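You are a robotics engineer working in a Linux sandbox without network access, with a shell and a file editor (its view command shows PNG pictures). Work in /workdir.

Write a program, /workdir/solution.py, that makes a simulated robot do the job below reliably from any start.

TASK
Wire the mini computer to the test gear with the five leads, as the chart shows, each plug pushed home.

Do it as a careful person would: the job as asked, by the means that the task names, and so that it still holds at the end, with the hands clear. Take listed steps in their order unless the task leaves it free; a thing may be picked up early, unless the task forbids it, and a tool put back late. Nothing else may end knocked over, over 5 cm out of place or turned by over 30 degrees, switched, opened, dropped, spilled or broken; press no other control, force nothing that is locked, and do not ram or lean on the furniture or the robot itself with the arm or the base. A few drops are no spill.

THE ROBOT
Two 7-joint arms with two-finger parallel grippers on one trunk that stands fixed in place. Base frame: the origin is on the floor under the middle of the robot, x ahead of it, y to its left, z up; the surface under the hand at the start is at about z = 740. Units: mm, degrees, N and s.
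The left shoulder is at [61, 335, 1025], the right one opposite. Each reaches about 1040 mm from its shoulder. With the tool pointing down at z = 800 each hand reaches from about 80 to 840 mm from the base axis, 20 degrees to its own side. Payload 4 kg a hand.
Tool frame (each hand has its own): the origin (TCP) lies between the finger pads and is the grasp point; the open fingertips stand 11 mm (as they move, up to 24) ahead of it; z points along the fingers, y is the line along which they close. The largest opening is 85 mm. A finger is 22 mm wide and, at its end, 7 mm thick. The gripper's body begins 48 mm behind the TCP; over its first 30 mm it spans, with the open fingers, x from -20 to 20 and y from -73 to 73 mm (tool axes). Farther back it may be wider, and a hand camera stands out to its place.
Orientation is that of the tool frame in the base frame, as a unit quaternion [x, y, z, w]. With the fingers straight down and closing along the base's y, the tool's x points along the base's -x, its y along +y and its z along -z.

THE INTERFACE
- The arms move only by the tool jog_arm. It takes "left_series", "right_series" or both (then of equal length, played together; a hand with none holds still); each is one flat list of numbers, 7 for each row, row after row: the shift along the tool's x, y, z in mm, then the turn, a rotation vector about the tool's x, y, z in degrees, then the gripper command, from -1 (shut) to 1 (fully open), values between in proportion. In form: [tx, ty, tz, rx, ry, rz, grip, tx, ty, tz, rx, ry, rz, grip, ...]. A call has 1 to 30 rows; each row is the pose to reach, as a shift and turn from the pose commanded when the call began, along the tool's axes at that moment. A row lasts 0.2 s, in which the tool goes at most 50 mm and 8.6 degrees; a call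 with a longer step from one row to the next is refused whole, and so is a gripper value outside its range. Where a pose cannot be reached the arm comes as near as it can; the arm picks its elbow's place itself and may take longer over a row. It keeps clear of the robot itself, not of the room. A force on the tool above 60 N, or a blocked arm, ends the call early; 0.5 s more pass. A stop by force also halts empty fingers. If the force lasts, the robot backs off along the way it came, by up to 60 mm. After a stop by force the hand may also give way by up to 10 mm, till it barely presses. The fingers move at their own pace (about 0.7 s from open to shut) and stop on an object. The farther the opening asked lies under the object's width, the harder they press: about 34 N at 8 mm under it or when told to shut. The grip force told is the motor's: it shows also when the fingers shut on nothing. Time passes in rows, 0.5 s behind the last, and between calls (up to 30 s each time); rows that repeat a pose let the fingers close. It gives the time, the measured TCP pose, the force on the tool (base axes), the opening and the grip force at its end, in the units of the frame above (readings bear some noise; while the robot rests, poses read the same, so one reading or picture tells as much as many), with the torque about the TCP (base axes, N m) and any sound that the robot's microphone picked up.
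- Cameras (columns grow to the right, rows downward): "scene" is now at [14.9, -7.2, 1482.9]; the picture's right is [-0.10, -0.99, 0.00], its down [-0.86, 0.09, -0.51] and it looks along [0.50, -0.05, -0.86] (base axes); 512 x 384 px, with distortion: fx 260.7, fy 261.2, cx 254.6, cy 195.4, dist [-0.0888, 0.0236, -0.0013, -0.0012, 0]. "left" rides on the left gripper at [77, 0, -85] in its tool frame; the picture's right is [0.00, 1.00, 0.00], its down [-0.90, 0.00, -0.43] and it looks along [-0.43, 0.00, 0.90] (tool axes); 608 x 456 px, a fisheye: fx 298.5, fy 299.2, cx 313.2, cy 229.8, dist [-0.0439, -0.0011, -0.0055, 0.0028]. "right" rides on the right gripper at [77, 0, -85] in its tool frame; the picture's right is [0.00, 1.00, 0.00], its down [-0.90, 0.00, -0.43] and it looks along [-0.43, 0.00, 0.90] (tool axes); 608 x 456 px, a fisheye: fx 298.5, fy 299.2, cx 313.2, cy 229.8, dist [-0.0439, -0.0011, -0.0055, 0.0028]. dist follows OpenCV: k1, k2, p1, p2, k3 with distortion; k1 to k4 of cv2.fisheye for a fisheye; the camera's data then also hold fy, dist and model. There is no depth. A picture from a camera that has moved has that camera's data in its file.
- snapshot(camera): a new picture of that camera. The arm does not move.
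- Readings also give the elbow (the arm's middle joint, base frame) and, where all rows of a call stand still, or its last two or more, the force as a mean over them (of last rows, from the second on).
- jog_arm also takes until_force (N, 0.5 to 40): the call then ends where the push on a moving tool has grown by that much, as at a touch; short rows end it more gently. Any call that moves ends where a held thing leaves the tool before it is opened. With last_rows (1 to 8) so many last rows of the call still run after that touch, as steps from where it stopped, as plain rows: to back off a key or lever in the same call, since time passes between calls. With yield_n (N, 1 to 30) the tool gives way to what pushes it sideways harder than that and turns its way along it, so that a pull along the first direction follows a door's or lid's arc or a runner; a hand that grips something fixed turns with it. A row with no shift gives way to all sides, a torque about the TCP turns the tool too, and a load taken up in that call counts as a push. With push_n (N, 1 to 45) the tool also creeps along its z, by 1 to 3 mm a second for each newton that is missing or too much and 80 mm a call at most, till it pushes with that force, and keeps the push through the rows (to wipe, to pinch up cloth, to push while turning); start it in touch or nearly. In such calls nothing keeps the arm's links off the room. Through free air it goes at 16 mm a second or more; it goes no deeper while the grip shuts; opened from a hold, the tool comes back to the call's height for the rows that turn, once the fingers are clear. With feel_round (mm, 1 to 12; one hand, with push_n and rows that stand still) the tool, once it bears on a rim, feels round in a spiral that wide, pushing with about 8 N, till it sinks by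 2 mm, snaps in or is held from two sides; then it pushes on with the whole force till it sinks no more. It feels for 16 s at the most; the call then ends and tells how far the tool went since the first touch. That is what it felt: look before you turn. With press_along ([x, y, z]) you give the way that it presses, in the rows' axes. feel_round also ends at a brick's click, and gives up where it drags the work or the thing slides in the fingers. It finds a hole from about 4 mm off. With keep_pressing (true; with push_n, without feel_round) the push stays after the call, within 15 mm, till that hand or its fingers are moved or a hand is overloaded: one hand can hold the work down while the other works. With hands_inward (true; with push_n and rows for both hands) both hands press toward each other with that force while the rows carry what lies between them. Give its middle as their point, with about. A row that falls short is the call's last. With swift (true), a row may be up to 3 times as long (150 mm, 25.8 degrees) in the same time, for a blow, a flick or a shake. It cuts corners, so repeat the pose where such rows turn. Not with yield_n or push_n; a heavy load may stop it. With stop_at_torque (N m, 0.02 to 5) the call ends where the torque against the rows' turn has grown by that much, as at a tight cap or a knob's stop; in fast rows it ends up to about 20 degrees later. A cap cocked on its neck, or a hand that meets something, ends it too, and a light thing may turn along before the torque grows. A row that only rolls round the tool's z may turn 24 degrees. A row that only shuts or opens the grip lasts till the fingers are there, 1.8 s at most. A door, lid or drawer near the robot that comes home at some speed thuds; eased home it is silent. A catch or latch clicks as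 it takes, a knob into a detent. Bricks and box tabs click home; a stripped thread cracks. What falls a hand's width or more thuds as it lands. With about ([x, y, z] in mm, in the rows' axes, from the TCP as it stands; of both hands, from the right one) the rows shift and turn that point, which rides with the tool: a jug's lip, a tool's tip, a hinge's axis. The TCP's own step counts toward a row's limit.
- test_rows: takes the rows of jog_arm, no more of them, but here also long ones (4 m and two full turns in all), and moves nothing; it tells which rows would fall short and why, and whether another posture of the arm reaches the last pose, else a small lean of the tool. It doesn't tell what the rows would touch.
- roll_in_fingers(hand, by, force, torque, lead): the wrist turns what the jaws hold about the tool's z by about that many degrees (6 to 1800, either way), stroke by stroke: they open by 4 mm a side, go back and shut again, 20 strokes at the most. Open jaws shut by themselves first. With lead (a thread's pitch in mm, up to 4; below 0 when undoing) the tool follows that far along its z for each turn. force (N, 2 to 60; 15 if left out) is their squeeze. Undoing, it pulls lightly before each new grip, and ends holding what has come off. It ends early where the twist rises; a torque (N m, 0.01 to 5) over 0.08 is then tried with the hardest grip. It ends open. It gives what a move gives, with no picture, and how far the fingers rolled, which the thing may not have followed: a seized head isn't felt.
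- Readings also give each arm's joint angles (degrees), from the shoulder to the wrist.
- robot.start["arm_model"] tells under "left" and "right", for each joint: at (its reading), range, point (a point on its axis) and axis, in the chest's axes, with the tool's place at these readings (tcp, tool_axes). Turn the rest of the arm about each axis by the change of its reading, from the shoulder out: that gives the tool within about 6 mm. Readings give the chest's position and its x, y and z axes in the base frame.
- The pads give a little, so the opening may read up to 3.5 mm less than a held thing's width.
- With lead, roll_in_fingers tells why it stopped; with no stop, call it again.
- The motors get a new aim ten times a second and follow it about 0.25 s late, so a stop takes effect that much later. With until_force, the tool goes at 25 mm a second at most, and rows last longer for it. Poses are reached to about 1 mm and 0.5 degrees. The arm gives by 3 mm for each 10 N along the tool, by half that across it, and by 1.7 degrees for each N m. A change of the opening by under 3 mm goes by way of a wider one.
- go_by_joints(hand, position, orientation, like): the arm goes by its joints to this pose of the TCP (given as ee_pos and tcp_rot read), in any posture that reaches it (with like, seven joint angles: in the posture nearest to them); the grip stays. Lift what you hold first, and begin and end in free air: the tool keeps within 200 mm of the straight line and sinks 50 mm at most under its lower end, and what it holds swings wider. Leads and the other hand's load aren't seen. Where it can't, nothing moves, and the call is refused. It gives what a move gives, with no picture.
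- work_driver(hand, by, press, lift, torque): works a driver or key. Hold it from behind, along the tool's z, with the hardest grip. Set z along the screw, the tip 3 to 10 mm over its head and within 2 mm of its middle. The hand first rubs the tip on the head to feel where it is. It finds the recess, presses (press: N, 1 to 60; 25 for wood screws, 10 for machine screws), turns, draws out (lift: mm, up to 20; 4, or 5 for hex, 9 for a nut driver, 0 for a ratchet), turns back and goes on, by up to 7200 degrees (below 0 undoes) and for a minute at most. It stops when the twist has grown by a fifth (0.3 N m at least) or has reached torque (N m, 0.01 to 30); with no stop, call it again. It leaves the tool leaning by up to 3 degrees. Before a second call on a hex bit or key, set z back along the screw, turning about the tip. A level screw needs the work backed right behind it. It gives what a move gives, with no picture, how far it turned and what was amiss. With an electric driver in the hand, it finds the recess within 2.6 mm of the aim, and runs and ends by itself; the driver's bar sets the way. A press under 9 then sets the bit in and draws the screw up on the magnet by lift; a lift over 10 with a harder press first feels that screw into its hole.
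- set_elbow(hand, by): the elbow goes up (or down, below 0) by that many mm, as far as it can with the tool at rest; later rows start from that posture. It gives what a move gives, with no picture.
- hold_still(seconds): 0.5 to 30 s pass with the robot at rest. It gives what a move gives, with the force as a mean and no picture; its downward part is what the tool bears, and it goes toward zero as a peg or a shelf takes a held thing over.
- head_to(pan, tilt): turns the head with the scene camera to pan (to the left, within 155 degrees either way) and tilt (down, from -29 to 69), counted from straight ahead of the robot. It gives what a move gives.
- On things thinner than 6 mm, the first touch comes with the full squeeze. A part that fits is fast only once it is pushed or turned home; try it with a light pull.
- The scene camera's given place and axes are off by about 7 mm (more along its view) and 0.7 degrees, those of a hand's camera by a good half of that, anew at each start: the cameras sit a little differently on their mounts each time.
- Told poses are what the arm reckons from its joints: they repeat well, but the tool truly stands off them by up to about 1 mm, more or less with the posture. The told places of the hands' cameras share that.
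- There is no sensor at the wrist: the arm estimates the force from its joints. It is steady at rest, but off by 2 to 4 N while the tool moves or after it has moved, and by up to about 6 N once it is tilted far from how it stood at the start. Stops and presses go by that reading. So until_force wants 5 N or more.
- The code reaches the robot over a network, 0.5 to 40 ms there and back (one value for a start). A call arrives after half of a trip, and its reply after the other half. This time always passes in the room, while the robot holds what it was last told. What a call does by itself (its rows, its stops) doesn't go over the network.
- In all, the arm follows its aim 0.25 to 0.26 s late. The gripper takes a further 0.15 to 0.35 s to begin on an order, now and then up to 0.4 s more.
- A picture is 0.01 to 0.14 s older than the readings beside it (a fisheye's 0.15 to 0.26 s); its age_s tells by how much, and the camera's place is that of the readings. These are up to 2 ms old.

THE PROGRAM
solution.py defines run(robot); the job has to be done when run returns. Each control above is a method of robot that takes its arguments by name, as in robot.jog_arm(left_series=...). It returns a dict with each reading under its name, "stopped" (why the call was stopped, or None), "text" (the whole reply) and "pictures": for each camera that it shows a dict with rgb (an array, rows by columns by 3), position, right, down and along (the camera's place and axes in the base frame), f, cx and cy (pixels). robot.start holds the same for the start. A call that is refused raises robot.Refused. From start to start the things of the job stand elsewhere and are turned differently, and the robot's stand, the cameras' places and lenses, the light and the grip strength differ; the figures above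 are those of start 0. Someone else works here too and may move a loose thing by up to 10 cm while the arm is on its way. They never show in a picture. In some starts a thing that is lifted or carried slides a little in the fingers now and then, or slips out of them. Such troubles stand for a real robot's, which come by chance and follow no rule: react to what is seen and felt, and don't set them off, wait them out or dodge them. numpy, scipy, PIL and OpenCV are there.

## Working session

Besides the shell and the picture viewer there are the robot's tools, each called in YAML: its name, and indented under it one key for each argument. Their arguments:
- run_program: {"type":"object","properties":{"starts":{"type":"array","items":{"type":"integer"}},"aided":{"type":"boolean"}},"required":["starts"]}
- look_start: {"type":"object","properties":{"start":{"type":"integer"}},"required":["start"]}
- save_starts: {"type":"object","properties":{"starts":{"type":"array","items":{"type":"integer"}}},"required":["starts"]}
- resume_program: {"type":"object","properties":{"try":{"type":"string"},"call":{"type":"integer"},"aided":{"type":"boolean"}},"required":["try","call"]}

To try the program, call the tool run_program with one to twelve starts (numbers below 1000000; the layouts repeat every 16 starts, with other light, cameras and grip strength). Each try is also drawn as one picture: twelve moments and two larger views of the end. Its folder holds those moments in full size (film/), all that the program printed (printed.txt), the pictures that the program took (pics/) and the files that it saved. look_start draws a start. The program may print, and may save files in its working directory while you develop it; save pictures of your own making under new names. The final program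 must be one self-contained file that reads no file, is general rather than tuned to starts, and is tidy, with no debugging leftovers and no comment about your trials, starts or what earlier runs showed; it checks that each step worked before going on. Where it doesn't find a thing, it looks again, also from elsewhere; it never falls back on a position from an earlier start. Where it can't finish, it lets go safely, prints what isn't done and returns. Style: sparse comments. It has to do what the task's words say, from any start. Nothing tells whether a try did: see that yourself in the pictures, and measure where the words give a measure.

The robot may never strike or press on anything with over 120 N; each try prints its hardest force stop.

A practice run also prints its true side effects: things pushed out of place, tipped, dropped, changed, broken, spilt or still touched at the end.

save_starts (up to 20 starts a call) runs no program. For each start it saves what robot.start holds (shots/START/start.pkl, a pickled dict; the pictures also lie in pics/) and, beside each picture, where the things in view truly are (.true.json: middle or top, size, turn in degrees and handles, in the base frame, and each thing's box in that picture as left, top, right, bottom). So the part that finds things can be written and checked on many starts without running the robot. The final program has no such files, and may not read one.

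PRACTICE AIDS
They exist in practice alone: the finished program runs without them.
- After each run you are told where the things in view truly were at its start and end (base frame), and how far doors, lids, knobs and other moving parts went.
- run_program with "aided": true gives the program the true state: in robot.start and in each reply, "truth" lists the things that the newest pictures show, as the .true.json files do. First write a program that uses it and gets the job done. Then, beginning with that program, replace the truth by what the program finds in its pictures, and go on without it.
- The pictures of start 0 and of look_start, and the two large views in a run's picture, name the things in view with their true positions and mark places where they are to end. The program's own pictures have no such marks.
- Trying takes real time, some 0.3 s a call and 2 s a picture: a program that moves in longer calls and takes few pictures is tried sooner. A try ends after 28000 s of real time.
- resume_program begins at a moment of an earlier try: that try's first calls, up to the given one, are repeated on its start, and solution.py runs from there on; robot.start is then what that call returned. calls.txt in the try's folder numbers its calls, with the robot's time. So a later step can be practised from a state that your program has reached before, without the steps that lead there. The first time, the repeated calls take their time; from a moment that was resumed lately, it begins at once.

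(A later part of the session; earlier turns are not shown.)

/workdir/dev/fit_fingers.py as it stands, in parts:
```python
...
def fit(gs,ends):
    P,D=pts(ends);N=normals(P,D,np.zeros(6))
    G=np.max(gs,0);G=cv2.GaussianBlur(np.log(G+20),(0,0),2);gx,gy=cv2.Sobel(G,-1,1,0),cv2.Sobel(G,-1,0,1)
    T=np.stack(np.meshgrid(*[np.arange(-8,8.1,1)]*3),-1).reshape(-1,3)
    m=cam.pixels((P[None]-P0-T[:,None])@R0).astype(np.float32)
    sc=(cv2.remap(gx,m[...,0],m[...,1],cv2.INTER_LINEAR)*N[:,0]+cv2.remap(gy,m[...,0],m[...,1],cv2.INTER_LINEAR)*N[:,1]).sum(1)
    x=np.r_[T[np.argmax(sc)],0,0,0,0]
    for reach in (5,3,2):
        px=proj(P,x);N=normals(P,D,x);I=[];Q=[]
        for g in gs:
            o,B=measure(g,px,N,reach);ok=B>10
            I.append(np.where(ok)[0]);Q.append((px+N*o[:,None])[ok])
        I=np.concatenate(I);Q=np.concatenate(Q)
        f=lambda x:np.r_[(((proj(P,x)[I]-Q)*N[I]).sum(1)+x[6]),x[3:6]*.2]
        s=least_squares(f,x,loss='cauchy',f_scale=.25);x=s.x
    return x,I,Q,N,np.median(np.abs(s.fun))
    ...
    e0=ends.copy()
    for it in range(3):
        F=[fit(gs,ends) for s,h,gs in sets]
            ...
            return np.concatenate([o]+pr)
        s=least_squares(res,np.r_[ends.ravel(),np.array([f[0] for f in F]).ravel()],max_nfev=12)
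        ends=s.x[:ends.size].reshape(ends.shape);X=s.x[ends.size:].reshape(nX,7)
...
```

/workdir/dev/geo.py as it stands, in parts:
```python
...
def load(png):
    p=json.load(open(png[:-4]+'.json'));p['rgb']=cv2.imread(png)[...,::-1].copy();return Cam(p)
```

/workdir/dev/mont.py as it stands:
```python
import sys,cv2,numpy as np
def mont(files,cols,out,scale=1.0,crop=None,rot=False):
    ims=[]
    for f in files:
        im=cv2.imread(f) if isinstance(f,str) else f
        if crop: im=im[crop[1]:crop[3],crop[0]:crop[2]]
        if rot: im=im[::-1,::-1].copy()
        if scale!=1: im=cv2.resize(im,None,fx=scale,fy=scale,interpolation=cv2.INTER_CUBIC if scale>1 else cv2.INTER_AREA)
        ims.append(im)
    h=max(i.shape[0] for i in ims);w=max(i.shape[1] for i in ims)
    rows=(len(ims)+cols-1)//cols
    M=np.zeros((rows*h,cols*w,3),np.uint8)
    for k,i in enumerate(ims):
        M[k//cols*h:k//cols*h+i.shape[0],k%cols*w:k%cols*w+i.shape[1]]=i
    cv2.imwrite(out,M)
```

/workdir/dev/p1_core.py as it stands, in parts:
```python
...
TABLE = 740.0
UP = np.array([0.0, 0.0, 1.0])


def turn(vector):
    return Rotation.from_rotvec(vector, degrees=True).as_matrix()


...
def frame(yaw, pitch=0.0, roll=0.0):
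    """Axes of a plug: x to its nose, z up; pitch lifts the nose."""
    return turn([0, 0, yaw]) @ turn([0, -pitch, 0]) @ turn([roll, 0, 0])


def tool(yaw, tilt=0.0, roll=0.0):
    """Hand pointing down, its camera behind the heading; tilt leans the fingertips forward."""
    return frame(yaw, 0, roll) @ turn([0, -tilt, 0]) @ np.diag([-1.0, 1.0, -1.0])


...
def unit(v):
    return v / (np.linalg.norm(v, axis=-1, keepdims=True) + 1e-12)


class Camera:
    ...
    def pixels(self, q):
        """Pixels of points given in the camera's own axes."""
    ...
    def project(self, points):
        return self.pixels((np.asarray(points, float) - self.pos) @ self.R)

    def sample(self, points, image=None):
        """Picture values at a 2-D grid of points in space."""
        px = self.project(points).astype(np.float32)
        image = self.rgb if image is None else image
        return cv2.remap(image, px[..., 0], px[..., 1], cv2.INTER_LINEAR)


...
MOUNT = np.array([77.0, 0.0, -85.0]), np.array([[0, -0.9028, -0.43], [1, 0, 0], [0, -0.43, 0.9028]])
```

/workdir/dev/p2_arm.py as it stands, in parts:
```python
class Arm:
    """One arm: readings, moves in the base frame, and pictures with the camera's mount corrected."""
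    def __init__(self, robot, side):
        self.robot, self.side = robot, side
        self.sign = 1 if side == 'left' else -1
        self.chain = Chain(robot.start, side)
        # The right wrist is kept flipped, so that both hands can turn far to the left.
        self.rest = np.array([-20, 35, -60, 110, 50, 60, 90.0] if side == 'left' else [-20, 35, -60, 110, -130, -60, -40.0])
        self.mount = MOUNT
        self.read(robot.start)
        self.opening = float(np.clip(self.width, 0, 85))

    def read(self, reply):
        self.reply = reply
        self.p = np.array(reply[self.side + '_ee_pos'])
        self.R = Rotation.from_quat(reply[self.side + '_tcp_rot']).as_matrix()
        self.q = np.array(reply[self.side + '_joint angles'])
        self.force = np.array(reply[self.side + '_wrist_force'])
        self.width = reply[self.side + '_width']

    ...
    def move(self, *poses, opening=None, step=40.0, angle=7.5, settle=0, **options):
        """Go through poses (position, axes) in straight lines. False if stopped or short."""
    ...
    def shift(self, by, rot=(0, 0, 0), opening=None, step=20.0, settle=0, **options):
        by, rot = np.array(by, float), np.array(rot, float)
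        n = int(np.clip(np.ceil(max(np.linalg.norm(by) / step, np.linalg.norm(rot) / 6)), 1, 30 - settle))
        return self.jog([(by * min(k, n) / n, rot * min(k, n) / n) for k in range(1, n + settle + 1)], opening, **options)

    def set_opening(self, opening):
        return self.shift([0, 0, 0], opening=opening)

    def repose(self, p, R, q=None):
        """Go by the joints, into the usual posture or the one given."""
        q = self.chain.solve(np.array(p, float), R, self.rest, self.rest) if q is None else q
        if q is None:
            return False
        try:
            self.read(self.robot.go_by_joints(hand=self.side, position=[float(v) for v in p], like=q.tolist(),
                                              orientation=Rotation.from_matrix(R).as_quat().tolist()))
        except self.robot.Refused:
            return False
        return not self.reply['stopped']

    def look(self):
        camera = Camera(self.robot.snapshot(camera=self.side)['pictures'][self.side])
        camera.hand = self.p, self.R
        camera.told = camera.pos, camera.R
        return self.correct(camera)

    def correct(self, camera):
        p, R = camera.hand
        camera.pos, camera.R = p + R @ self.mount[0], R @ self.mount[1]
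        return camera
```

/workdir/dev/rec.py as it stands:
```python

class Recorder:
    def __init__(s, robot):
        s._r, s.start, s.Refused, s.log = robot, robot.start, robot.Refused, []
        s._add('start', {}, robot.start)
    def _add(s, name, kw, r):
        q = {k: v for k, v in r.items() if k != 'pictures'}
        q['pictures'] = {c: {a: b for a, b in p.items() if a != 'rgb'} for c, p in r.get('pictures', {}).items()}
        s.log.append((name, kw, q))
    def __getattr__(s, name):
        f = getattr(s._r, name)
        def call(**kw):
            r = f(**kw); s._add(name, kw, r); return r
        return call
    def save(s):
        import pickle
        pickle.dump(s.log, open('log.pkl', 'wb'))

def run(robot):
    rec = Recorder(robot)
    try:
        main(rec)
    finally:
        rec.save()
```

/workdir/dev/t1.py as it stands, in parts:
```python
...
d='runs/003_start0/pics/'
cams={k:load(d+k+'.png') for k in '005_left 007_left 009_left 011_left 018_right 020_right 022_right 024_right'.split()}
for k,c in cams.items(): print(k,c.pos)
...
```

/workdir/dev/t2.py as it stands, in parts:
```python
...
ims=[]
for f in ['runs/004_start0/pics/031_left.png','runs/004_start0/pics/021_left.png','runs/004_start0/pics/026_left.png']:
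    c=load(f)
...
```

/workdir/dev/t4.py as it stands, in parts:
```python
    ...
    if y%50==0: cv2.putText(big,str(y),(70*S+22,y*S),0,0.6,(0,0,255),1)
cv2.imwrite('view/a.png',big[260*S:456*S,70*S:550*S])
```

```bash
cd /workdir && sed -i 's/max_nfev=12/max_nfev=25,x_scale="jac"/; s/np.arange(-8,8.1,1)/np.arange(-12,12.1,1)/; s/for it in range(3)/for it in range(4)/' dev/fit_fingers.py && sed -i 's/    for (s,h,gs),x,f in zip(sets,X,F): print.*/    print([round(f[4],2) for f in F]);print(np.abs(X).max(0))/' dev/fit_fingers.py && time python3 dev/fit_fingers.py | tail -16
cat > dev/data.py <<'E'
import sys,glob,pickle,json,os;sys.path.insert(0,'/workdir/dev')
from p1_core import *
from mont import mont
np.set_printoptions(precision=2,suppress=True,linewidth=200)
def loadpic(png):
    p=json.load(open(png[:-4]+'.json'));p['rgb']=cv2.imread(png)[...,::-1].copy();return p
P0,R0=MOUNT
def handcam(png,x):
    c=Camera(loadpic(png));side='left' if 'left' in png else 'right'
    R=c.R@R0.T;p=c.pos-R@np.array([76.8,0,-83.2 if side=='left' else -85.4])
    c.hand=p,R;c.pos=p+R@(P0+x[:3]);c.R=R@R0@turn(x[3:6]);c.side=side;c.file=png;return c
def survey(s):
    X=pickle.load(open('/workdir/dev/fingers.pkl','rb'))[1]
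    d=glob.glob(f'/workdir/runs/00[57]_start{s}')[0]
    return {h:[handcam(f,X[s,h]) for f in sorted(glob.glob(f'{d}/pics/*_{h}.png'))] for h in ('left','right')}
def truth(s): return json.load(open(f'/workdir/shots/{s}/pics/000_scene.true.json'))['things']
SURV=[0,1,2,3,4,5,6,8,10,11,13,15]
def grid(o,ex,ey,w,h,res):
    a,b=np.meshgrid(np.arange(w)*res,np.arange(h)*res)
    return np.array(o,float)+a[...,None]*np.array(ex,float)+b[...,None]*np.array(ey,float)
E
cat > dev/t6.py <<'E'
from data import *
ims=[]
for s in SURV:
    V=survey(s);cams=V['left'][2:6]+V['right'][2:6]
    x0=[t for t in truth(s) if 'chart' in t['name']][0]['centre'][0]-205
    y0=np.mean([V['left'][2].hand[0][1]-330])
    G=grid([x0,y0+420,812],[0,-1,0],[0,0,-1],1760,150,.5)
    best=np.argmin([np.abs(G[0,:,1]-c.pos[1]) for c in cams],0)
    im=np.zeros((150,1760,3),np.uint8)
    for k,c in enumerate(cams): im[:,best==k]=c.sample(G)[:,best==k]
    im=im[...,::-1].copy();cv2.putText(im,str(s),(2,20),0,.7,(0,0,255),2);ims.append(im)
mont(ims,1,'view/a.png')
E
cd /workdir && python3 dev/t6.py
```

```text
mean [-0.35  0.26  0.45  0.    0.13  0.02 -0.  ] sd [3.02 2.66 4.61 0.24 0.23 0.29 0.08] res 0.34561673670289766
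mean [-0.23  0.19  0.73  0.01  0.16  0.01 -0.  ] sd [3.04 2.68 4.59 0.24 0.23 0.3  0.08] res 0.182210177649379
mean [-0.23  0.19  0.6   0.01  0.16  0.01 -0.  ] sd [3.04 2.68 4.59 0.24 0.23 0.3  0.08] res 0.11119344447959813
mean [-0.23  0.19  0.63  0.01  0.16  0.01 -0.  ] sd [3.04 2.67 4.59 0.24 0.23 0.3  0.08] res 0.11138796929186948
[[  9.69 -49.86  10.8    9.48 -44.34  11.  ]
 [  4.26 -42.46  12.51  -7.66 -42.52  12.5 ]
 [-10.99 -42.53   3.36 -11.   -42.54 -24.59]
 [  6.59 -56.06 -22.93   6.62 -55.97  -3.08]
 [  6.76 -64.8  -30.82   6.77 -59.75 -28.81]
 [ 11.52 -70.61 -64.63  11.64 -72.95 -45.7 ]
 [ 16.28 -32.57 -43.62  16.59 -22.27 -55.7 ]
 [ 16.47 -29.99 -64.91  16.52 -36.98 -56.69]
 [  9.49 -14.78 -46.49   9.7   -8.51 -46.6 ]
 [  9.42  -3.37 -47.74  11.12   4.71 -50.26]]
[np.float64(0.12), np.float64(0.1), np.float64(0.11), np.float64(0.09), np.float64(0.14), np.float64(0.11), np.float64(0.13), np.float64(0.1), np.float64(0.12), np.float64(0.14), np.float64(0.1), np.float64(0.1), np.float64(0.11), np.float64(0.11), np.float64(0.16), np.float64(0.11), np.float64(0.1), np.float64(0.1), np.float64(0.09), np.float64(0.09), np.float64(0.12), np.float64(0.11), np.float64(0.11), np.float64(0.11), np.float64(0.13), np.float64(0.09), np.float64(0.1), np.float64(0.1), np.float64(0.11), np.float64(0.1), np.float64(0.13), np.float64(0.1)]
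[ 7.18  6.29 12.7   0.45  0.6   0.69  0.21]
real	2m1.722s
user	2m9.885s
sys	0m10.521s
```

View /workdir/view/a.png

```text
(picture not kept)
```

```bash
cd /workdir && cat > dev/t7.py <<'E'
from data import *
# dark sockets of the computer: per view position on an assumed plane
SH=[(76,'c',3.3),(38,'r',(8,3.2)),(0,'r',(6.3,4.8)),(-38,'r',(6.6,3.1)),(-76,'c',2.4)]
def tmpl():
    y,z=np.meshgrid(90-np.arange(360)*.5,8-np.arange(33)*.5);T=np.zeros(y.shape,np.float32)
    for o,k,s in SH:
        T+= (np.hypot(y-o,z)<s) if k=='c' else ((abs(y-o)<s[0])&(abs(z)<s[1]))
    return cv2.GaussianBlur(-T,(0,0),1)
T=tmpl()
for s in (4,6,8,11,13):
    V=survey(s)
    x0=[t for t in truth(s) if 'chart' in t['name']][0]['centre'][0]-205
    y0=V['left'][2].hand[0][1]-330
    for h in V:
        for i,c in enumerate(V[h]):
            if i<3 or abs(c.pos[1]-y0)>200: continue
            best=(0,)
            for dx in range(-12,13,2):
                im=c.sample(grid([x0+dx,y0+130,800],[0,-1,0],[0,0,-1],520,100,.5)).astype(np.float32).mean(2)
                im=np.log(im+10);im-=cv2.GaussianBlur(im,(0,0),12)
                r=cv2.matchTemplate(im,T,cv2.TM_CCOEFF_NORMED);_,v,_,l=cv2.minMaxLoc(r)
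                if v>best[0]: best=(round(v,2),x0+dx,round(y0+130-l[0]*.5-90,1),800-l[1]*.5-8)
            print(s,h,i,c.pos.round(),np.array(best),json.load(open(c.file[:-4]+'.json'))['age_s'])
E
python3 dev/t7.py
```

```text
4 left 3 [353. 178. 891.] [  0.89 485.   -22.3  776.  ] 0.21
4 left 4 [353.  49. 891.] [  0.87 485.   -20.8  776.5 ] 0.217
4 left 5 [353. -71. 892.] [  0.88 483.   -20.8  777.5 ] 0.213
4 left 6 [330. -72. 994.] [  0.89 483.   -21.3  777.  ] 0.21
4 left 7 [341. -17. 934.] [  0.81 485.   -20.8  774.5 ] 0.207
4 left 8 [317. 100. 935.] [  0.87 483.   -21.3  776.5 ] 0.213
4 right 4 [ 356. -180.  895.] [  0.9 483.  -20.8 777.5] 0.167
4 right 5 [355. -10. 895.] [  0.9 483.  -19.3 777. ] 0.164
4 right 6 [333. -11. 997.] [  0.91 483.   -18.8  776.  ] 0.191
4 right 8 [ 319. -130.  936.] [  0.67 485.   -17.8  775.  ] 0.167
6 left 3 [415. 211. 902.] [  0.9 534.   29.  776. ] 0.231
6 left 4 [416.  82. 903.] [  0.9 534.   30.  776. ] 0.234
6 left 5 [416. -38. 903.] [  0.89 534.    30.5  775.5 ] 0.236
6 left 6 [ 397.  -38. 1006.] [  0.91 532.    29.5  777.5 ] 0.226
6 left 7 [403.  18. 946.] [  0.81 534.    30.5  775.  ] 0.236
6 left 8 [383. 128. 945.] [  0.83 534.    29.   776.  ] 0.234
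6 right 4 [ 418. -143.  899.] [  0.9 534.   30.5 777. ] 0.24
6 right 5 [418.  26. 899.] [  0.9 536.   30.5 775.5] 0.209
6 right 6 [ 397.   25. 1002.] [  0.91 534.    29.5  777.  ] 0.222
6 right 8 [387. -97. 940.] [  0.61 540.    -3.5  770.  ] 0.231
8 left 3 [406. 162. 904.] [  0.91 534.   -20.6  775.5 ] 0.199
8 left 4 [404.  32. 905.] [  0.89 534.   -19.6  775.5 ] 0.185
8 left 5 [405. -88. 904.] [  0.9 534.  -19.1 775.5] 0.17
8 left 6 [ 386.  -88. 1009.] [  0.93 532.   -20.1  777.5 ] 0.175
8 left 7 [397. -39. 949.] [  0.82 534.   -19.1  774.5 ] 0.174
8 left 8 [374.  84. 949.] [  0.83 532.   -19.1  777.  ] 0.176
8 right 4 [ 410. -193.  909.] [  0.91 532.   -21.1  777.  ] 0.17
8 right 5 [411. -23. 908.] [  0.9 534.  -20.1 775. ] 0.156
8 right 6 [ 390.  -22. 1010.] [  0.92 532.   -20.1  775.  ] 0.184
8 right 8 [ 382. -146.  950.] [  0.87 532.   -19.6  775.5 ] 0.161
11 left 3 [456. 167. 910.] [  0.92 583.   -20.5  775.5 ] 0.206
11 left 4 [456.  36. 909.] [  0.91 583.   -20.   776.  ] 0.228
11 left 5 [456. -82. 909.] [  0.9 583.  -20.5 776.5] 0.217
11 left 6 [ 437.  -83. 1013.] [  0.92 583.   -20.5  775.  ] 0.229
11 left 7 [449. -28. 953.] [  0.81 583.   -20.5  775.  ] 0.206
11 left 8 [424.  88. 953.] [  0.86 583.   -21.   774.5 ] 0.227
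11 right 4 [ 455. -189.  902.] [  0.92 585.   -18.5  775.  ] 0.235
11 right 5 [456. -18. 902.] [  0.92 585.   -20.5  775.  ] 0.223
11 right 6 [ 433.  -19. 1005.] [  0.93 583.   -20.   775.5 ] 0.245
11 right 8 [ 423. -137.  945.] [  0.87 583.   -20.   775.  ] 0.234
13 left 3 [348. 232. 907.] [  0.91 483.    28.8  774.5 ] 0.246
13 left 4 [349. 101. 906.] [  0.91 483.    29.8  774.5 ] 0.231
13 left 5 [348. -18. 907.] [  0.91 483.    30.8  774.5 ] 0.236
13 left 6 [ 330.  -17. 1011.] [  0.9 481.   30.3 775.5] 0.222
13 left 7 [335.  31. 951.] [  0.82 483.    29.8  773.  ] 0.25
13 left 8 [321. 153. 951.] [  0.85 483.    28.8  773.5 ] 0.22
13 right 4 [ 358. -132.  901.] [  0.89 485.    30.3  775.5 ] 0.234
13 right 5 [359.  38. 902.] [  0.9 485.   28.8 775. ] 0.229
13 right 6 [ 337.   38. 1004.] [  0.91 483.    29.3  775.5 ] 0.248
13 right 8 [326. -85. 943.] [  0.85 485.    30.8  774.  ] 0.226
```

```bash
cd /workdir && cat > dev/t8.py <<'E'
from data import *
X=pickle.load(open('dev/fingers.pkl','rb'))[1]
d='runs/004_start0/pics/'
J=[('007_left',(381,303),91,745.5),('011_left',(300,177),63,751),('021_left',(425,96),52,753),('031_left',(251,-68),86,749),('047_right',(425,-202),67,745)]
ims=[]
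for f,c,yaw,z in J:
    cam=handcam(d+f+'.png',X[0,f[4:]]);F=frame(yaw)
    o=np.r_[c,z]-F[:,0]*35+F[:,1]*15
    im=cv2.remap(cam.rgb,*[a.astype(np.float32) for a in np.moveaxis(cam.project(grid(o,F[:,0],-F[:,1],700,300,.1)),-1,0)],cv2.INTER_CUBIC)[...,::-1].copy()
    for k in range(-35,36):
        cv2.line(im,((k+35)*10,0),((k+35)*10,8 if k%5 else 18),(0,0,255),1)
        if k%10==0: cv2.putText(im,str(k),((k+35)*10,32),0,.5,(0,0,255),1)
    for k in range(-15,16): cv2.line(im,(0,(k+15)*10),(8 if k%5 else 18,(k+15)*10),(0,0,255),1)
    ims.append(im)
mont(ims,2,'view/a.png')
# mean faces
NOM={'sup':(332,100),'scr':(190,60),'cmp':(0,200),'swi':(-170,100),'drv':(-274,70),'spk':(-371,80)}
out=[]
for k,(oy,w) in NOM.items():
    acc=[]
    for s in SURV:
        V=survey(s);x0=round(([t for t in truth(s) if 'chart' in t['name']][0]['centre'][0]-205-484)/50)*50+484
        y0=round((V['left'][2].hand[0][1]-330+20)/50)*50-20
        c=min(V['left'][2:6]+V['right'][2:6],key=lambda c:abs(c.pos[1]-y0-oy))
        im=c.sample(grid([x0,y0+oy+w/2+8,815],[0,-1,0],[0,0,-1],int((w+16)/.2),400,.2)).astype(np.float32)
        acc.append(im)
    ref=acc[0].mean(2);sh=[];al=[]
    hp=lambda a:a-cv2.GaussianBlur(a,(0,0),15)
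    for im in acc:
        r=cv2.matchTemplate(hp(im.mean(2)),hp(ref)[90:260,40:-40],cv2.TM_CCOEFF_NORMED);l=cv2.minMaxLoc(r)[3];sh.append([l[0]-40,l[1]-90])
    sh=np.array(sh,float);sh-=np.median(sh,0);print(k,(sh*.2).T)
    m=np.median([cv2.warpAffine(im/im[150:250].mean(),np.array([[1,0,-t[0]],[0,1,-t[1]]]),im.shape[1::-1]) for im,t in zip(acc,sh)],0)
    np.save(f'dev/face_{k}.npy',m)
    m=np.clip(m*(60 if k=='scr' else 110),0,255).astype(np.uint8)[...,::-1].copy()
    for y in range(int(oy-w/2-8),int(oy+w/2+8)):
        u=int(round((oy+w/2+8-y)*5));cv2.line(m,(u,0),(u,6 if y%10 else 16),(0,0,255),1)
        if y%20==0: cv2.putText(m,str(y),(u,30),0,.45,(0,0,255),1)
    for z in range(735,815,5): cv2.line(m,(0,(815-z)*5),(8 if z%10 else 16,(815-z)*5),(0,0,255),1)
    out.append(m)
a=np.hstack([out[0],out[1],out[3]]);b=np.hstack([out[2],out[4],out[5]])
mont([a,b],1,'view/b.png')
E
python3 dev/t8.py
```

```text
sup [[ 1.2  0.  -0.4 -1.   1.4 -0.2  0.  -0.4  1.   0.6  0.  -0.8]
 [ 1.4  0.   0.4 -0.8 -1.4 -0.2  0.   0.  -1.   0.8  1.8  0.4]]
scr [[ 0.9  0.5 -0.5 -0.7  1.3 -0.1  0.3 -0.7  1.1  0.1 -0.1 -0.7]
 [ 1.2 -0.2 -0.2  0.  -1.4  0.2  0.  -0.4 -0.6  0.6  2.   0.4]]
cmp [[ 0.5 -1.9  0.9 -0.9 -0.5  1.9 -0.1  0.1 -0.1  0.3  1.1 -0.5]
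 [-0.4  0.4 -0.6  0.2  0.   0.8 -1.4  1.  -1.   0.   0.2  0. ]]
swi [[ 0.6 -0.4  0.6  0.2 -0.4  1.2 -0.6  0.  -0.6  0.   0.8 -0.8]
 [-0.3  2.7 -0.5  0.5 -0.3  0.9 -0.9  1.1 -1.3  0.3 -0.3  0.3]]
drv [[ 0.3 -1.3  0.7  0.1 -1.3  1.1 -0.3 -0.1 -0.3  0.5  0.9 -0.9]
 [-0.3  0.9 -0.1  0.9  0.3  1.3 -1.1  1.1 -0.3 -1.1  0.1 -0.1]]
spk [[ 0.9 -0.7  0.9  0.1 -0.9  0.9 -0.1  0.1 -0.1 -0.1  0.7 -0.3]
 [-0.4  0.4 -0.4  1.   0.   1.2 -1.4  1.  -0.6  0.  -0.4  0.4]]
```

View /workdir/view/a.png

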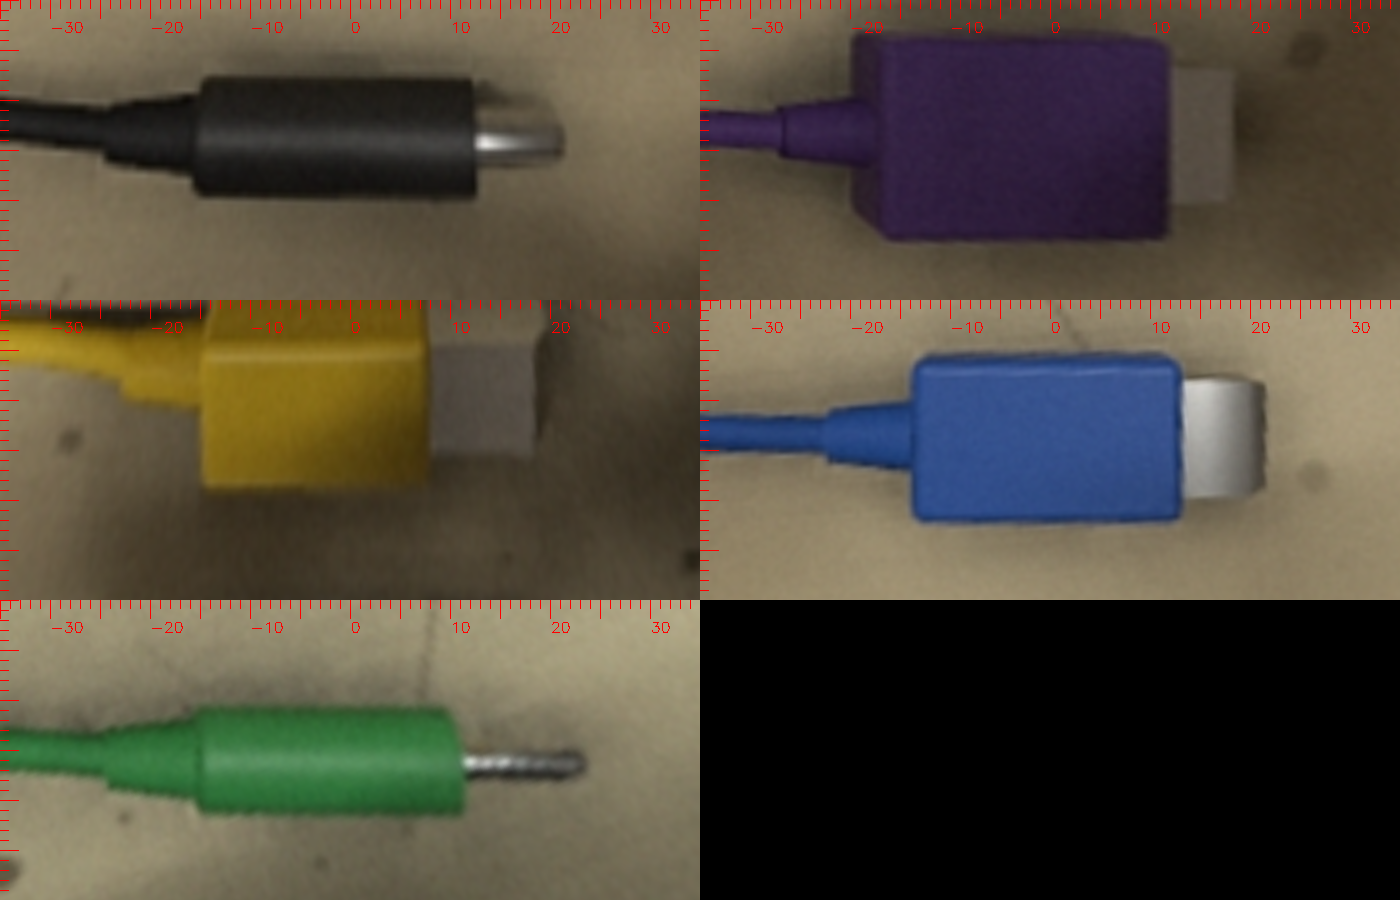

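View /workdir/view/b.png

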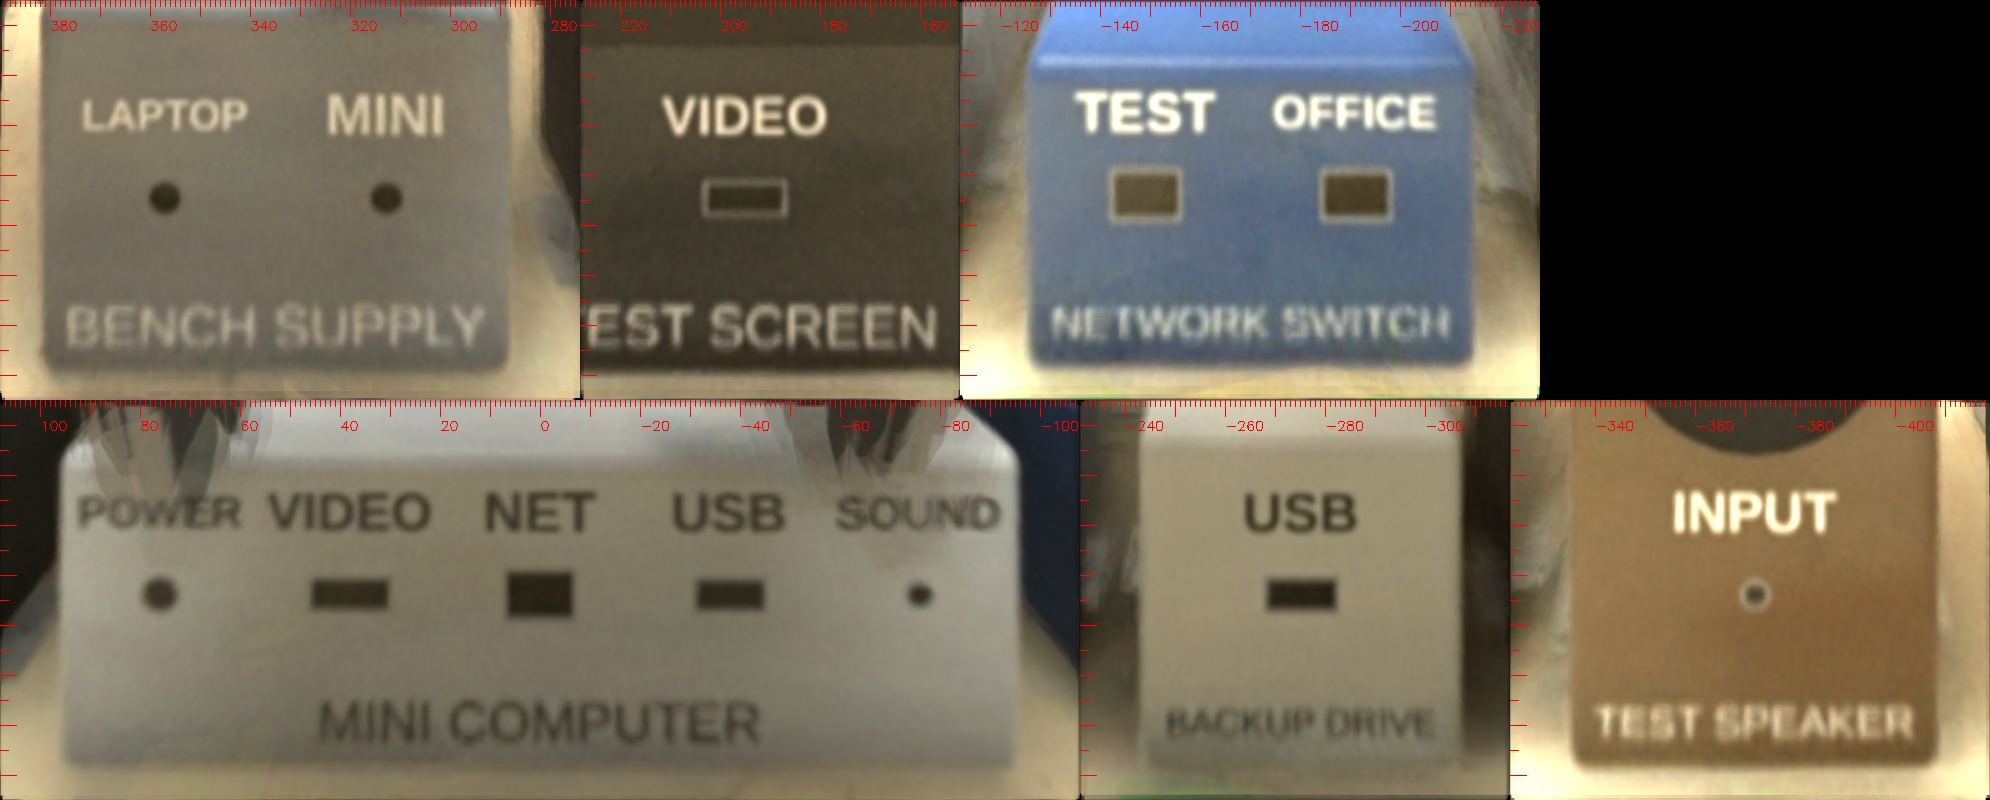

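```bash
cd /workdir && python3 - <<'E'
import re
s=open('dev/p1_core.py').read()
s=s[:s.index('\n\nMOUNT =')]
s=s.replace("UP = np.array([0.0, 0.0, 1.0])\n","""UP = np.array([0.0, 0.0, 1.0])

# Nominal place and axes of a hand camera in the tool frame.
MOUNT = np.array([77.0, 0.0, -85.0]), np.array([[0, -0.90283, -0.43], [1, 0, 0], [0, -0.43, 0.90283]])
""")
open('dev/p1_core.py','w').write(s)
s=open('dev/p2_arm.py').read()
s=s.replace("""        self.mount = MOUNT
        self.read(robot.start)
""","""        self.mount, self.bias = MOUNT, np.zeros(3)
        self.read(robot.start)
        told = self.R.T @ (robot.start['pictures'][side]['position'] - self.p)
        self.told_mount = np.array([MOUNT[0][0], 0.0, told[2]])
""").replace("self.p = np.array(reply[self.side + '_ee_pos'])","self.p = np.array(reply[self.side + '_ee_pos']) + self.bias")
s=s.replace("""        camera.hand = self.p, self.R
        camera.told = camera.pos, camera.R
        return self.correct(camera)
""","""        # The picture's pose is steadier than the tool's reading, so the latter is tied to it.
        R = camera.R @ MOUNT[1].T
        p = camera.pos - R @ self.told_mount
        self.bias = self.bias + 0.5 * (p - self.p)
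        camera.hand = self.p, self.R = p, R
        return self.correct(camera)
""").replace("position=[float(v) for v in p]","position=[float(v) for v in p - self.bias]")
open('dev/p2_arm.py','w').write(s)
E
cat > dev/p3_calib.py <<'E'


# Straight stretches of the open gripper's outline on one side, as a hand camera sees it (tool frame).
OUTLINE = np.array([
    [9.69, -49.86, 10.80, 9.48, -44.34, 11.00], [4.26, -42.46, 12.51, -7.66, -42.52, 12.50],
    [-10.99, -42.53, 3.36, -11.00, -42.54, -24.59], [6.59, -56.06, -22.93, 6.62, -55.97, -3.08],
    [6.76, -64.80, -30.82, 6.77, -59.75, -28.81], [11.52, -70.61, -64.63, 11.64, -72.95, -45.70],
    [16.28, -32.57, -43.62, 16.59, -22.27, -55.70], [16.47, -29.99, -64.91, 16.52, -36.98, -56.69],
    [9.49, -14.78, -46.49, 9.70, -8.51, -46.60]]).reshape(-1, 2, 3)


def lookup(image, px):
    px = px.astype(np.float32)
    return cv2.remap(image, px[..., 0], px[..., 1], cv2.INTER_CUBIC, borderMode=cv2.BORDER_REPLICATE)


def profiles(image, px, normals, reach):
    """Picture values along the normals through px, every quarter pixel."""
    s = np.arange(-reach - 1, reach + 1.01, 0.25)
    side = normals[:, ::-1] * [-1, 1]
    return s, sum(lookup(image, (px + w * side)[:, None] + normals[:, None] * s[None, :, None]) for w in (-1, 0, 1)) / 3


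def peaks(s, slope):
    """Place and height of each row's highest slope."""
    k = np.argmax(slope[:, 4:-4], 1) + 4
    a, b, c = (slope[np.arange(len(k)), k + i] for i in (-1, 0, 1))
    return s[k] + 0.25 * np.clip((a - c) / (2 * (a - 2 * b + c) - 1e-9), -1, 1), b


def fit_mount(cameras):
    """The true mount of a hand camera, from the open fingers in its pictures; None if they don't fit."""
    camera = cameras[0]
    greys = [c.rgb.astype(np.float32).mean(2) for c in cameras]
    ends = np.concatenate([OUTLINE, OUTLINE[:, ::-1] * [1, -1, 1]])
    t = np.linspace(0, 1, 8)[None, :, None]
    points = (ends[:, :1] * (1 - t) + ends[:, 1:] * t).reshape(-1, 3)
    along = np.repeat(unit(ends[:, 1] - ends[:, 0]), 8, 0)

    def seen(x, p=points):
        return camera.pixels((p - MOUNT[0] - x[:3]) @ (MOUNT[1] @ turn(x[3:6])))

    normals = unit(seen(np.zeros(6), points + 0.1 * along) - seen(np.zeros(6)))[:, ::-1] * [1, -1]
    smooth = cv2.GaussianBlur(np.log(np.max(greys, 0) + 20), (0, 0), 2)
    shifts = np.stack(np.meshgrid(*[np.arange(-14.0, 14.1)] * 3), -1).reshape(-1, 3)
    px = camera.pixels((points - MOUNT[0] - shifts[:, None]) @ MOUNT[1])
    slope = lookup(cv2.Sobel(smooth, -1, 1, 0), px) * normals[:, 0] + lookup(cv2.Sobel(smooth, -1, 0, 1), px) * normals[:, 1]
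    x = np.r_[shifts[np.argmax(slope.sum(1))], 0, 0, 0, 0]
    for reach in (5, 3, 2):
        px, index, edges = seen(x), [], []
        for grey in greys:
            s, values = profiles(grey, px, normals, reach)
            offset, height = peaks(s, 4 * ndimage.gaussian_filter1d(values, 3, order=1, mode='nearest'))
            index.append(np.flatnonzero(height > 8))
            edges.append((px + normals * offset[:, None])[index[-1]])
        index, edges = np.concatenate(index), np.concatenate(edges)
        if len(index) < 60:
            return None
        fit = least_squares(lambda x: np.r_[((seen(x)[index] - edges) * normals[index]).sum(1) + x[6], 0.2 * x[3:6]],
                            x, loss='cauchy', f_scale=0.25)
        x = fit.x
    return (MOUNT[0] + x[:3], MOUNT[1] @ turn(x[3:6])) if np.median(np.abs(fit.fun)) < 0.35 else None


def finger_reach(opening):
    """How far the fingertips stand ahead of the TCP."""
    return np.sqrt(57.15 ** 2 - (opening / 2 - 5.5) ** 2) - 32.0
E
cat > dev/dbg.py <<'E'

np.set_printoptions(precision=2,suppress=True,linewidth=200)
LOG=[]
def log(*a):
    LOG.append(' '.join(str(np.round(x,2)) if isinstance(x,(float,np.floating)) else str(x) for x in a))
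    with open('out.txt','a') as f: f.write(LOG[-1]+'\n')
def say(A,tag=''):
    r=A.reply
    log(tag,'t',r['time_s'],'p',A.p,'F',A.force,'w',A.width,r[A.side+'_gripper_force'],[l for l in r['text'].split('\n') if not l.startswith(('left_','right_','chest','head','time_s')) and 'joints allow' not in l])
E
cat > dev/m_x1.py <<'E'

DIM={'black':(11,11,28,9),'purple':(21,11,30,9),'yellow':(15,13,23,14),'blue':(17,9,27,10),'green':(10,10,26,14)}
def main(robot):
    L, Rr = Arm(robot, 'left'), Arm(robot, 'right')
    for A in (L,Rr):
        A.move((A.p*[0,1,0]+[380,0,1130],A.R))
    for A in (L,Rr):
        A.repose([380,A.sign*400,1130],tool(0 if A is L else 20)) or print('refused')
    for A in (L,Rr):
        A.move(([380,A.sign*150,900],tool(60)),settle=2);c=A.look()
        A.move(([350,A.sign*100,860],tool(80)),settle=2);c2=A.look()
        A.mount=fit_mount([c,c2]);log(A.mount[0],A.bias)
        A.move(([380,A.sign*400,1000],tool(0)))
    A=L
    A.move(([340,0,800],tool(86)),opening=25)
    A.move(([340,0,770],tool(86)),settle=2);A.look()
    for i in range(14):
        A.shift([0,0,-.6],settle=2);say(A,'touch')
        if A.force[2]>8:break
    A.shift([0,0,40])
    w,h,l,tip=DIM['blue'];yaw=86;tilt=10
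    G=np.array([295,-70,TABLE+h/2])+frame(yaw)[:,0]*((9-tip)/2-3)
    R=tool(yaw,tilt)
    gz=(finger_reach(w)*np.cos(np.radians(tilt))+9*np.sin(np.radians(tilt))+1.0-h/2)/np.cos(np.radians(tilt))
    p=G-R[:,2]*gz
    A.move((p+UP*40,R),opening=w+12,settle=2);A.look()
    A.move((p,R),step=15,settle=2);say(A,'down');A.look()
    A.set_opening(0);A.shift([0,0,0],settle=2);say(A,'shut');A.look()
    tipH=A.R.T@(G+frame(yaw)[:,0]*(3+l/2+tip)-A.p);log('tip in hand',tipH)
    S=np.array([484,-58,775.]);R1=tool(0,tilt)
    p1=S-R1@tipH
    A.move((p+UP*50,R),(p1+[-50,0,20],R1),(p1+[-25,0,0],R1),step=20,angle=5,settle=2);say(A,'stand');A.look()
    robot.snapshot(camera='scene')
    A.move((p1+[-6,0,0],R1),settle=2);A.look()
    A.move((p1+[-3,0,0],R1),settle=2);A.look()
    for i in range(24):
        A.shift([1,0,0],settle=2);say(A,'push %.1f'%(A.p[0]-p1[0]))
        if A.force[0]<-25:break
    A.look()
    for i in range(24):
        A.shift([-1,0,0],settle=2);say(A,'pull %.1f'%(A.p[0]-p1[0]))
        if A.force[0]>25 or A.p[0]-p1[0]<-3:break
    A.look()
    for d in [(1,0),(2,0),(3,0),(-1,0),(-2,0),(0,1),(0,2),(0,3),(0,-1),(0,-2),(0,-3)]:
        A.move((p1+[-4,d[0],d[1]],R1),settle=2)
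        A.shift([10,0,0],step=1,until_force=8);say(A,'try %s %s'%(d,(A.p-p1).round(1)))
        A.shift([-(A.p[0]-p1[0])-4,0,0],step=3)
    A.look()
E
cat dev/p1_core.py dev/p2_arm.py dev/p3_calib.py dev/dbg.py dev/m_x1.py dev/rec.py > solution.py
```

```text
(no output)
```

run_program:
  starts: [0]

```text
start 0: the program ran to its end; ended at 173 s after 125 calls; force stops 0; side effects: wire data lead b is still touched; picture: runs/008_start0/film.png
truly, at the start (base frame, mm): black power lead middle [391.0, 178.0, 742.0]; black power plug middle [381.0, 303.0, 745.0], turned 1.0 degrees; black power plug middle [425.0, 304.0, 745.0], turned 1.0 degrees; purple video lead middle [223.0, 74.0, 742.0]; purple video plug middle [261.0, 197.0, 745.0], turned -27.0 degrees; purple video plug middle [300.0, 177.0, 745.0], turned -27.0 degrees; yellow network lead middle [376.0, -27.0, 742.0]; yellow network plug middle [425.0, 96.0, 746.0], turned -38.0 degrees; yellow network plug middle [459.0, 69.0, 746.0], turned -38.0 degrees; blue data lead middle [265.0, -195.0, 742.0]; blue data plug middle [251.0, -68.0, 744.0], turned -4.0 degrees; blue data plug middle [295.0, -70.0, 744.0], turned -4.0 degrees; green sound lead middle [394.0, -329.0, 742.0]; green sound plug middle [425.0, -202.0, 745.0], turned -23.0 degrees; green sound plug middle [466.0, -220.0, 745.0], turned -23.0 degrees; wiring chart middle [690.0, -105.0, 873.0], turned -90.0 degrees
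truly, at the end (base frame, mm): black power lead middle [391.0, 178.0, 742.0]; black power plug middle [381.0, 303.0, 745.0], turned 1.0 degrees; black power plug middle [425.0, 304.0, 745.0], turned 1.0 degrees; purple video lead middle [223.0, 74.0, 742.0]; purple video plug middle [261.0, 197.0, 745.0], turned -27.0 degrees; purple video plug middle [300.0, 177.0, 745.0], turned -27.0 degrees; yellow network lead middle [376.0, -27.0, 742.0]; yellow network plug middle [425.0, 96.0, 746.0], turned -38.0 degrees; yellow network plug middle [459.0, 69.0, 746.0], turned -38.0 degrees; blue data lead middle [340.0, -152.0, 749.0]; blue data plug middle [249.0, -64.0, 744.0], turned 2.0 degrees; blue data plug middle [457.0, -58.0, 773.0], turned -90.0 degrees; green sound lead middle [394.0, -329.0, 742.0]; green sound plug middle [425.0, -202.0, 745.0], turned -23.0 degrees; green sound plug middle [466.0, -220.0, 745.0], turned -23.0 degrees; wiring chart middle [690.0, -105.0, 873.0], turned -90.0 degrees
truly, parts that move: brown mailer left inner wall turns from 90 (shut) to 0 (open) degrees: 0 at the start, 0 to 0 on the way, 0 at the end
```

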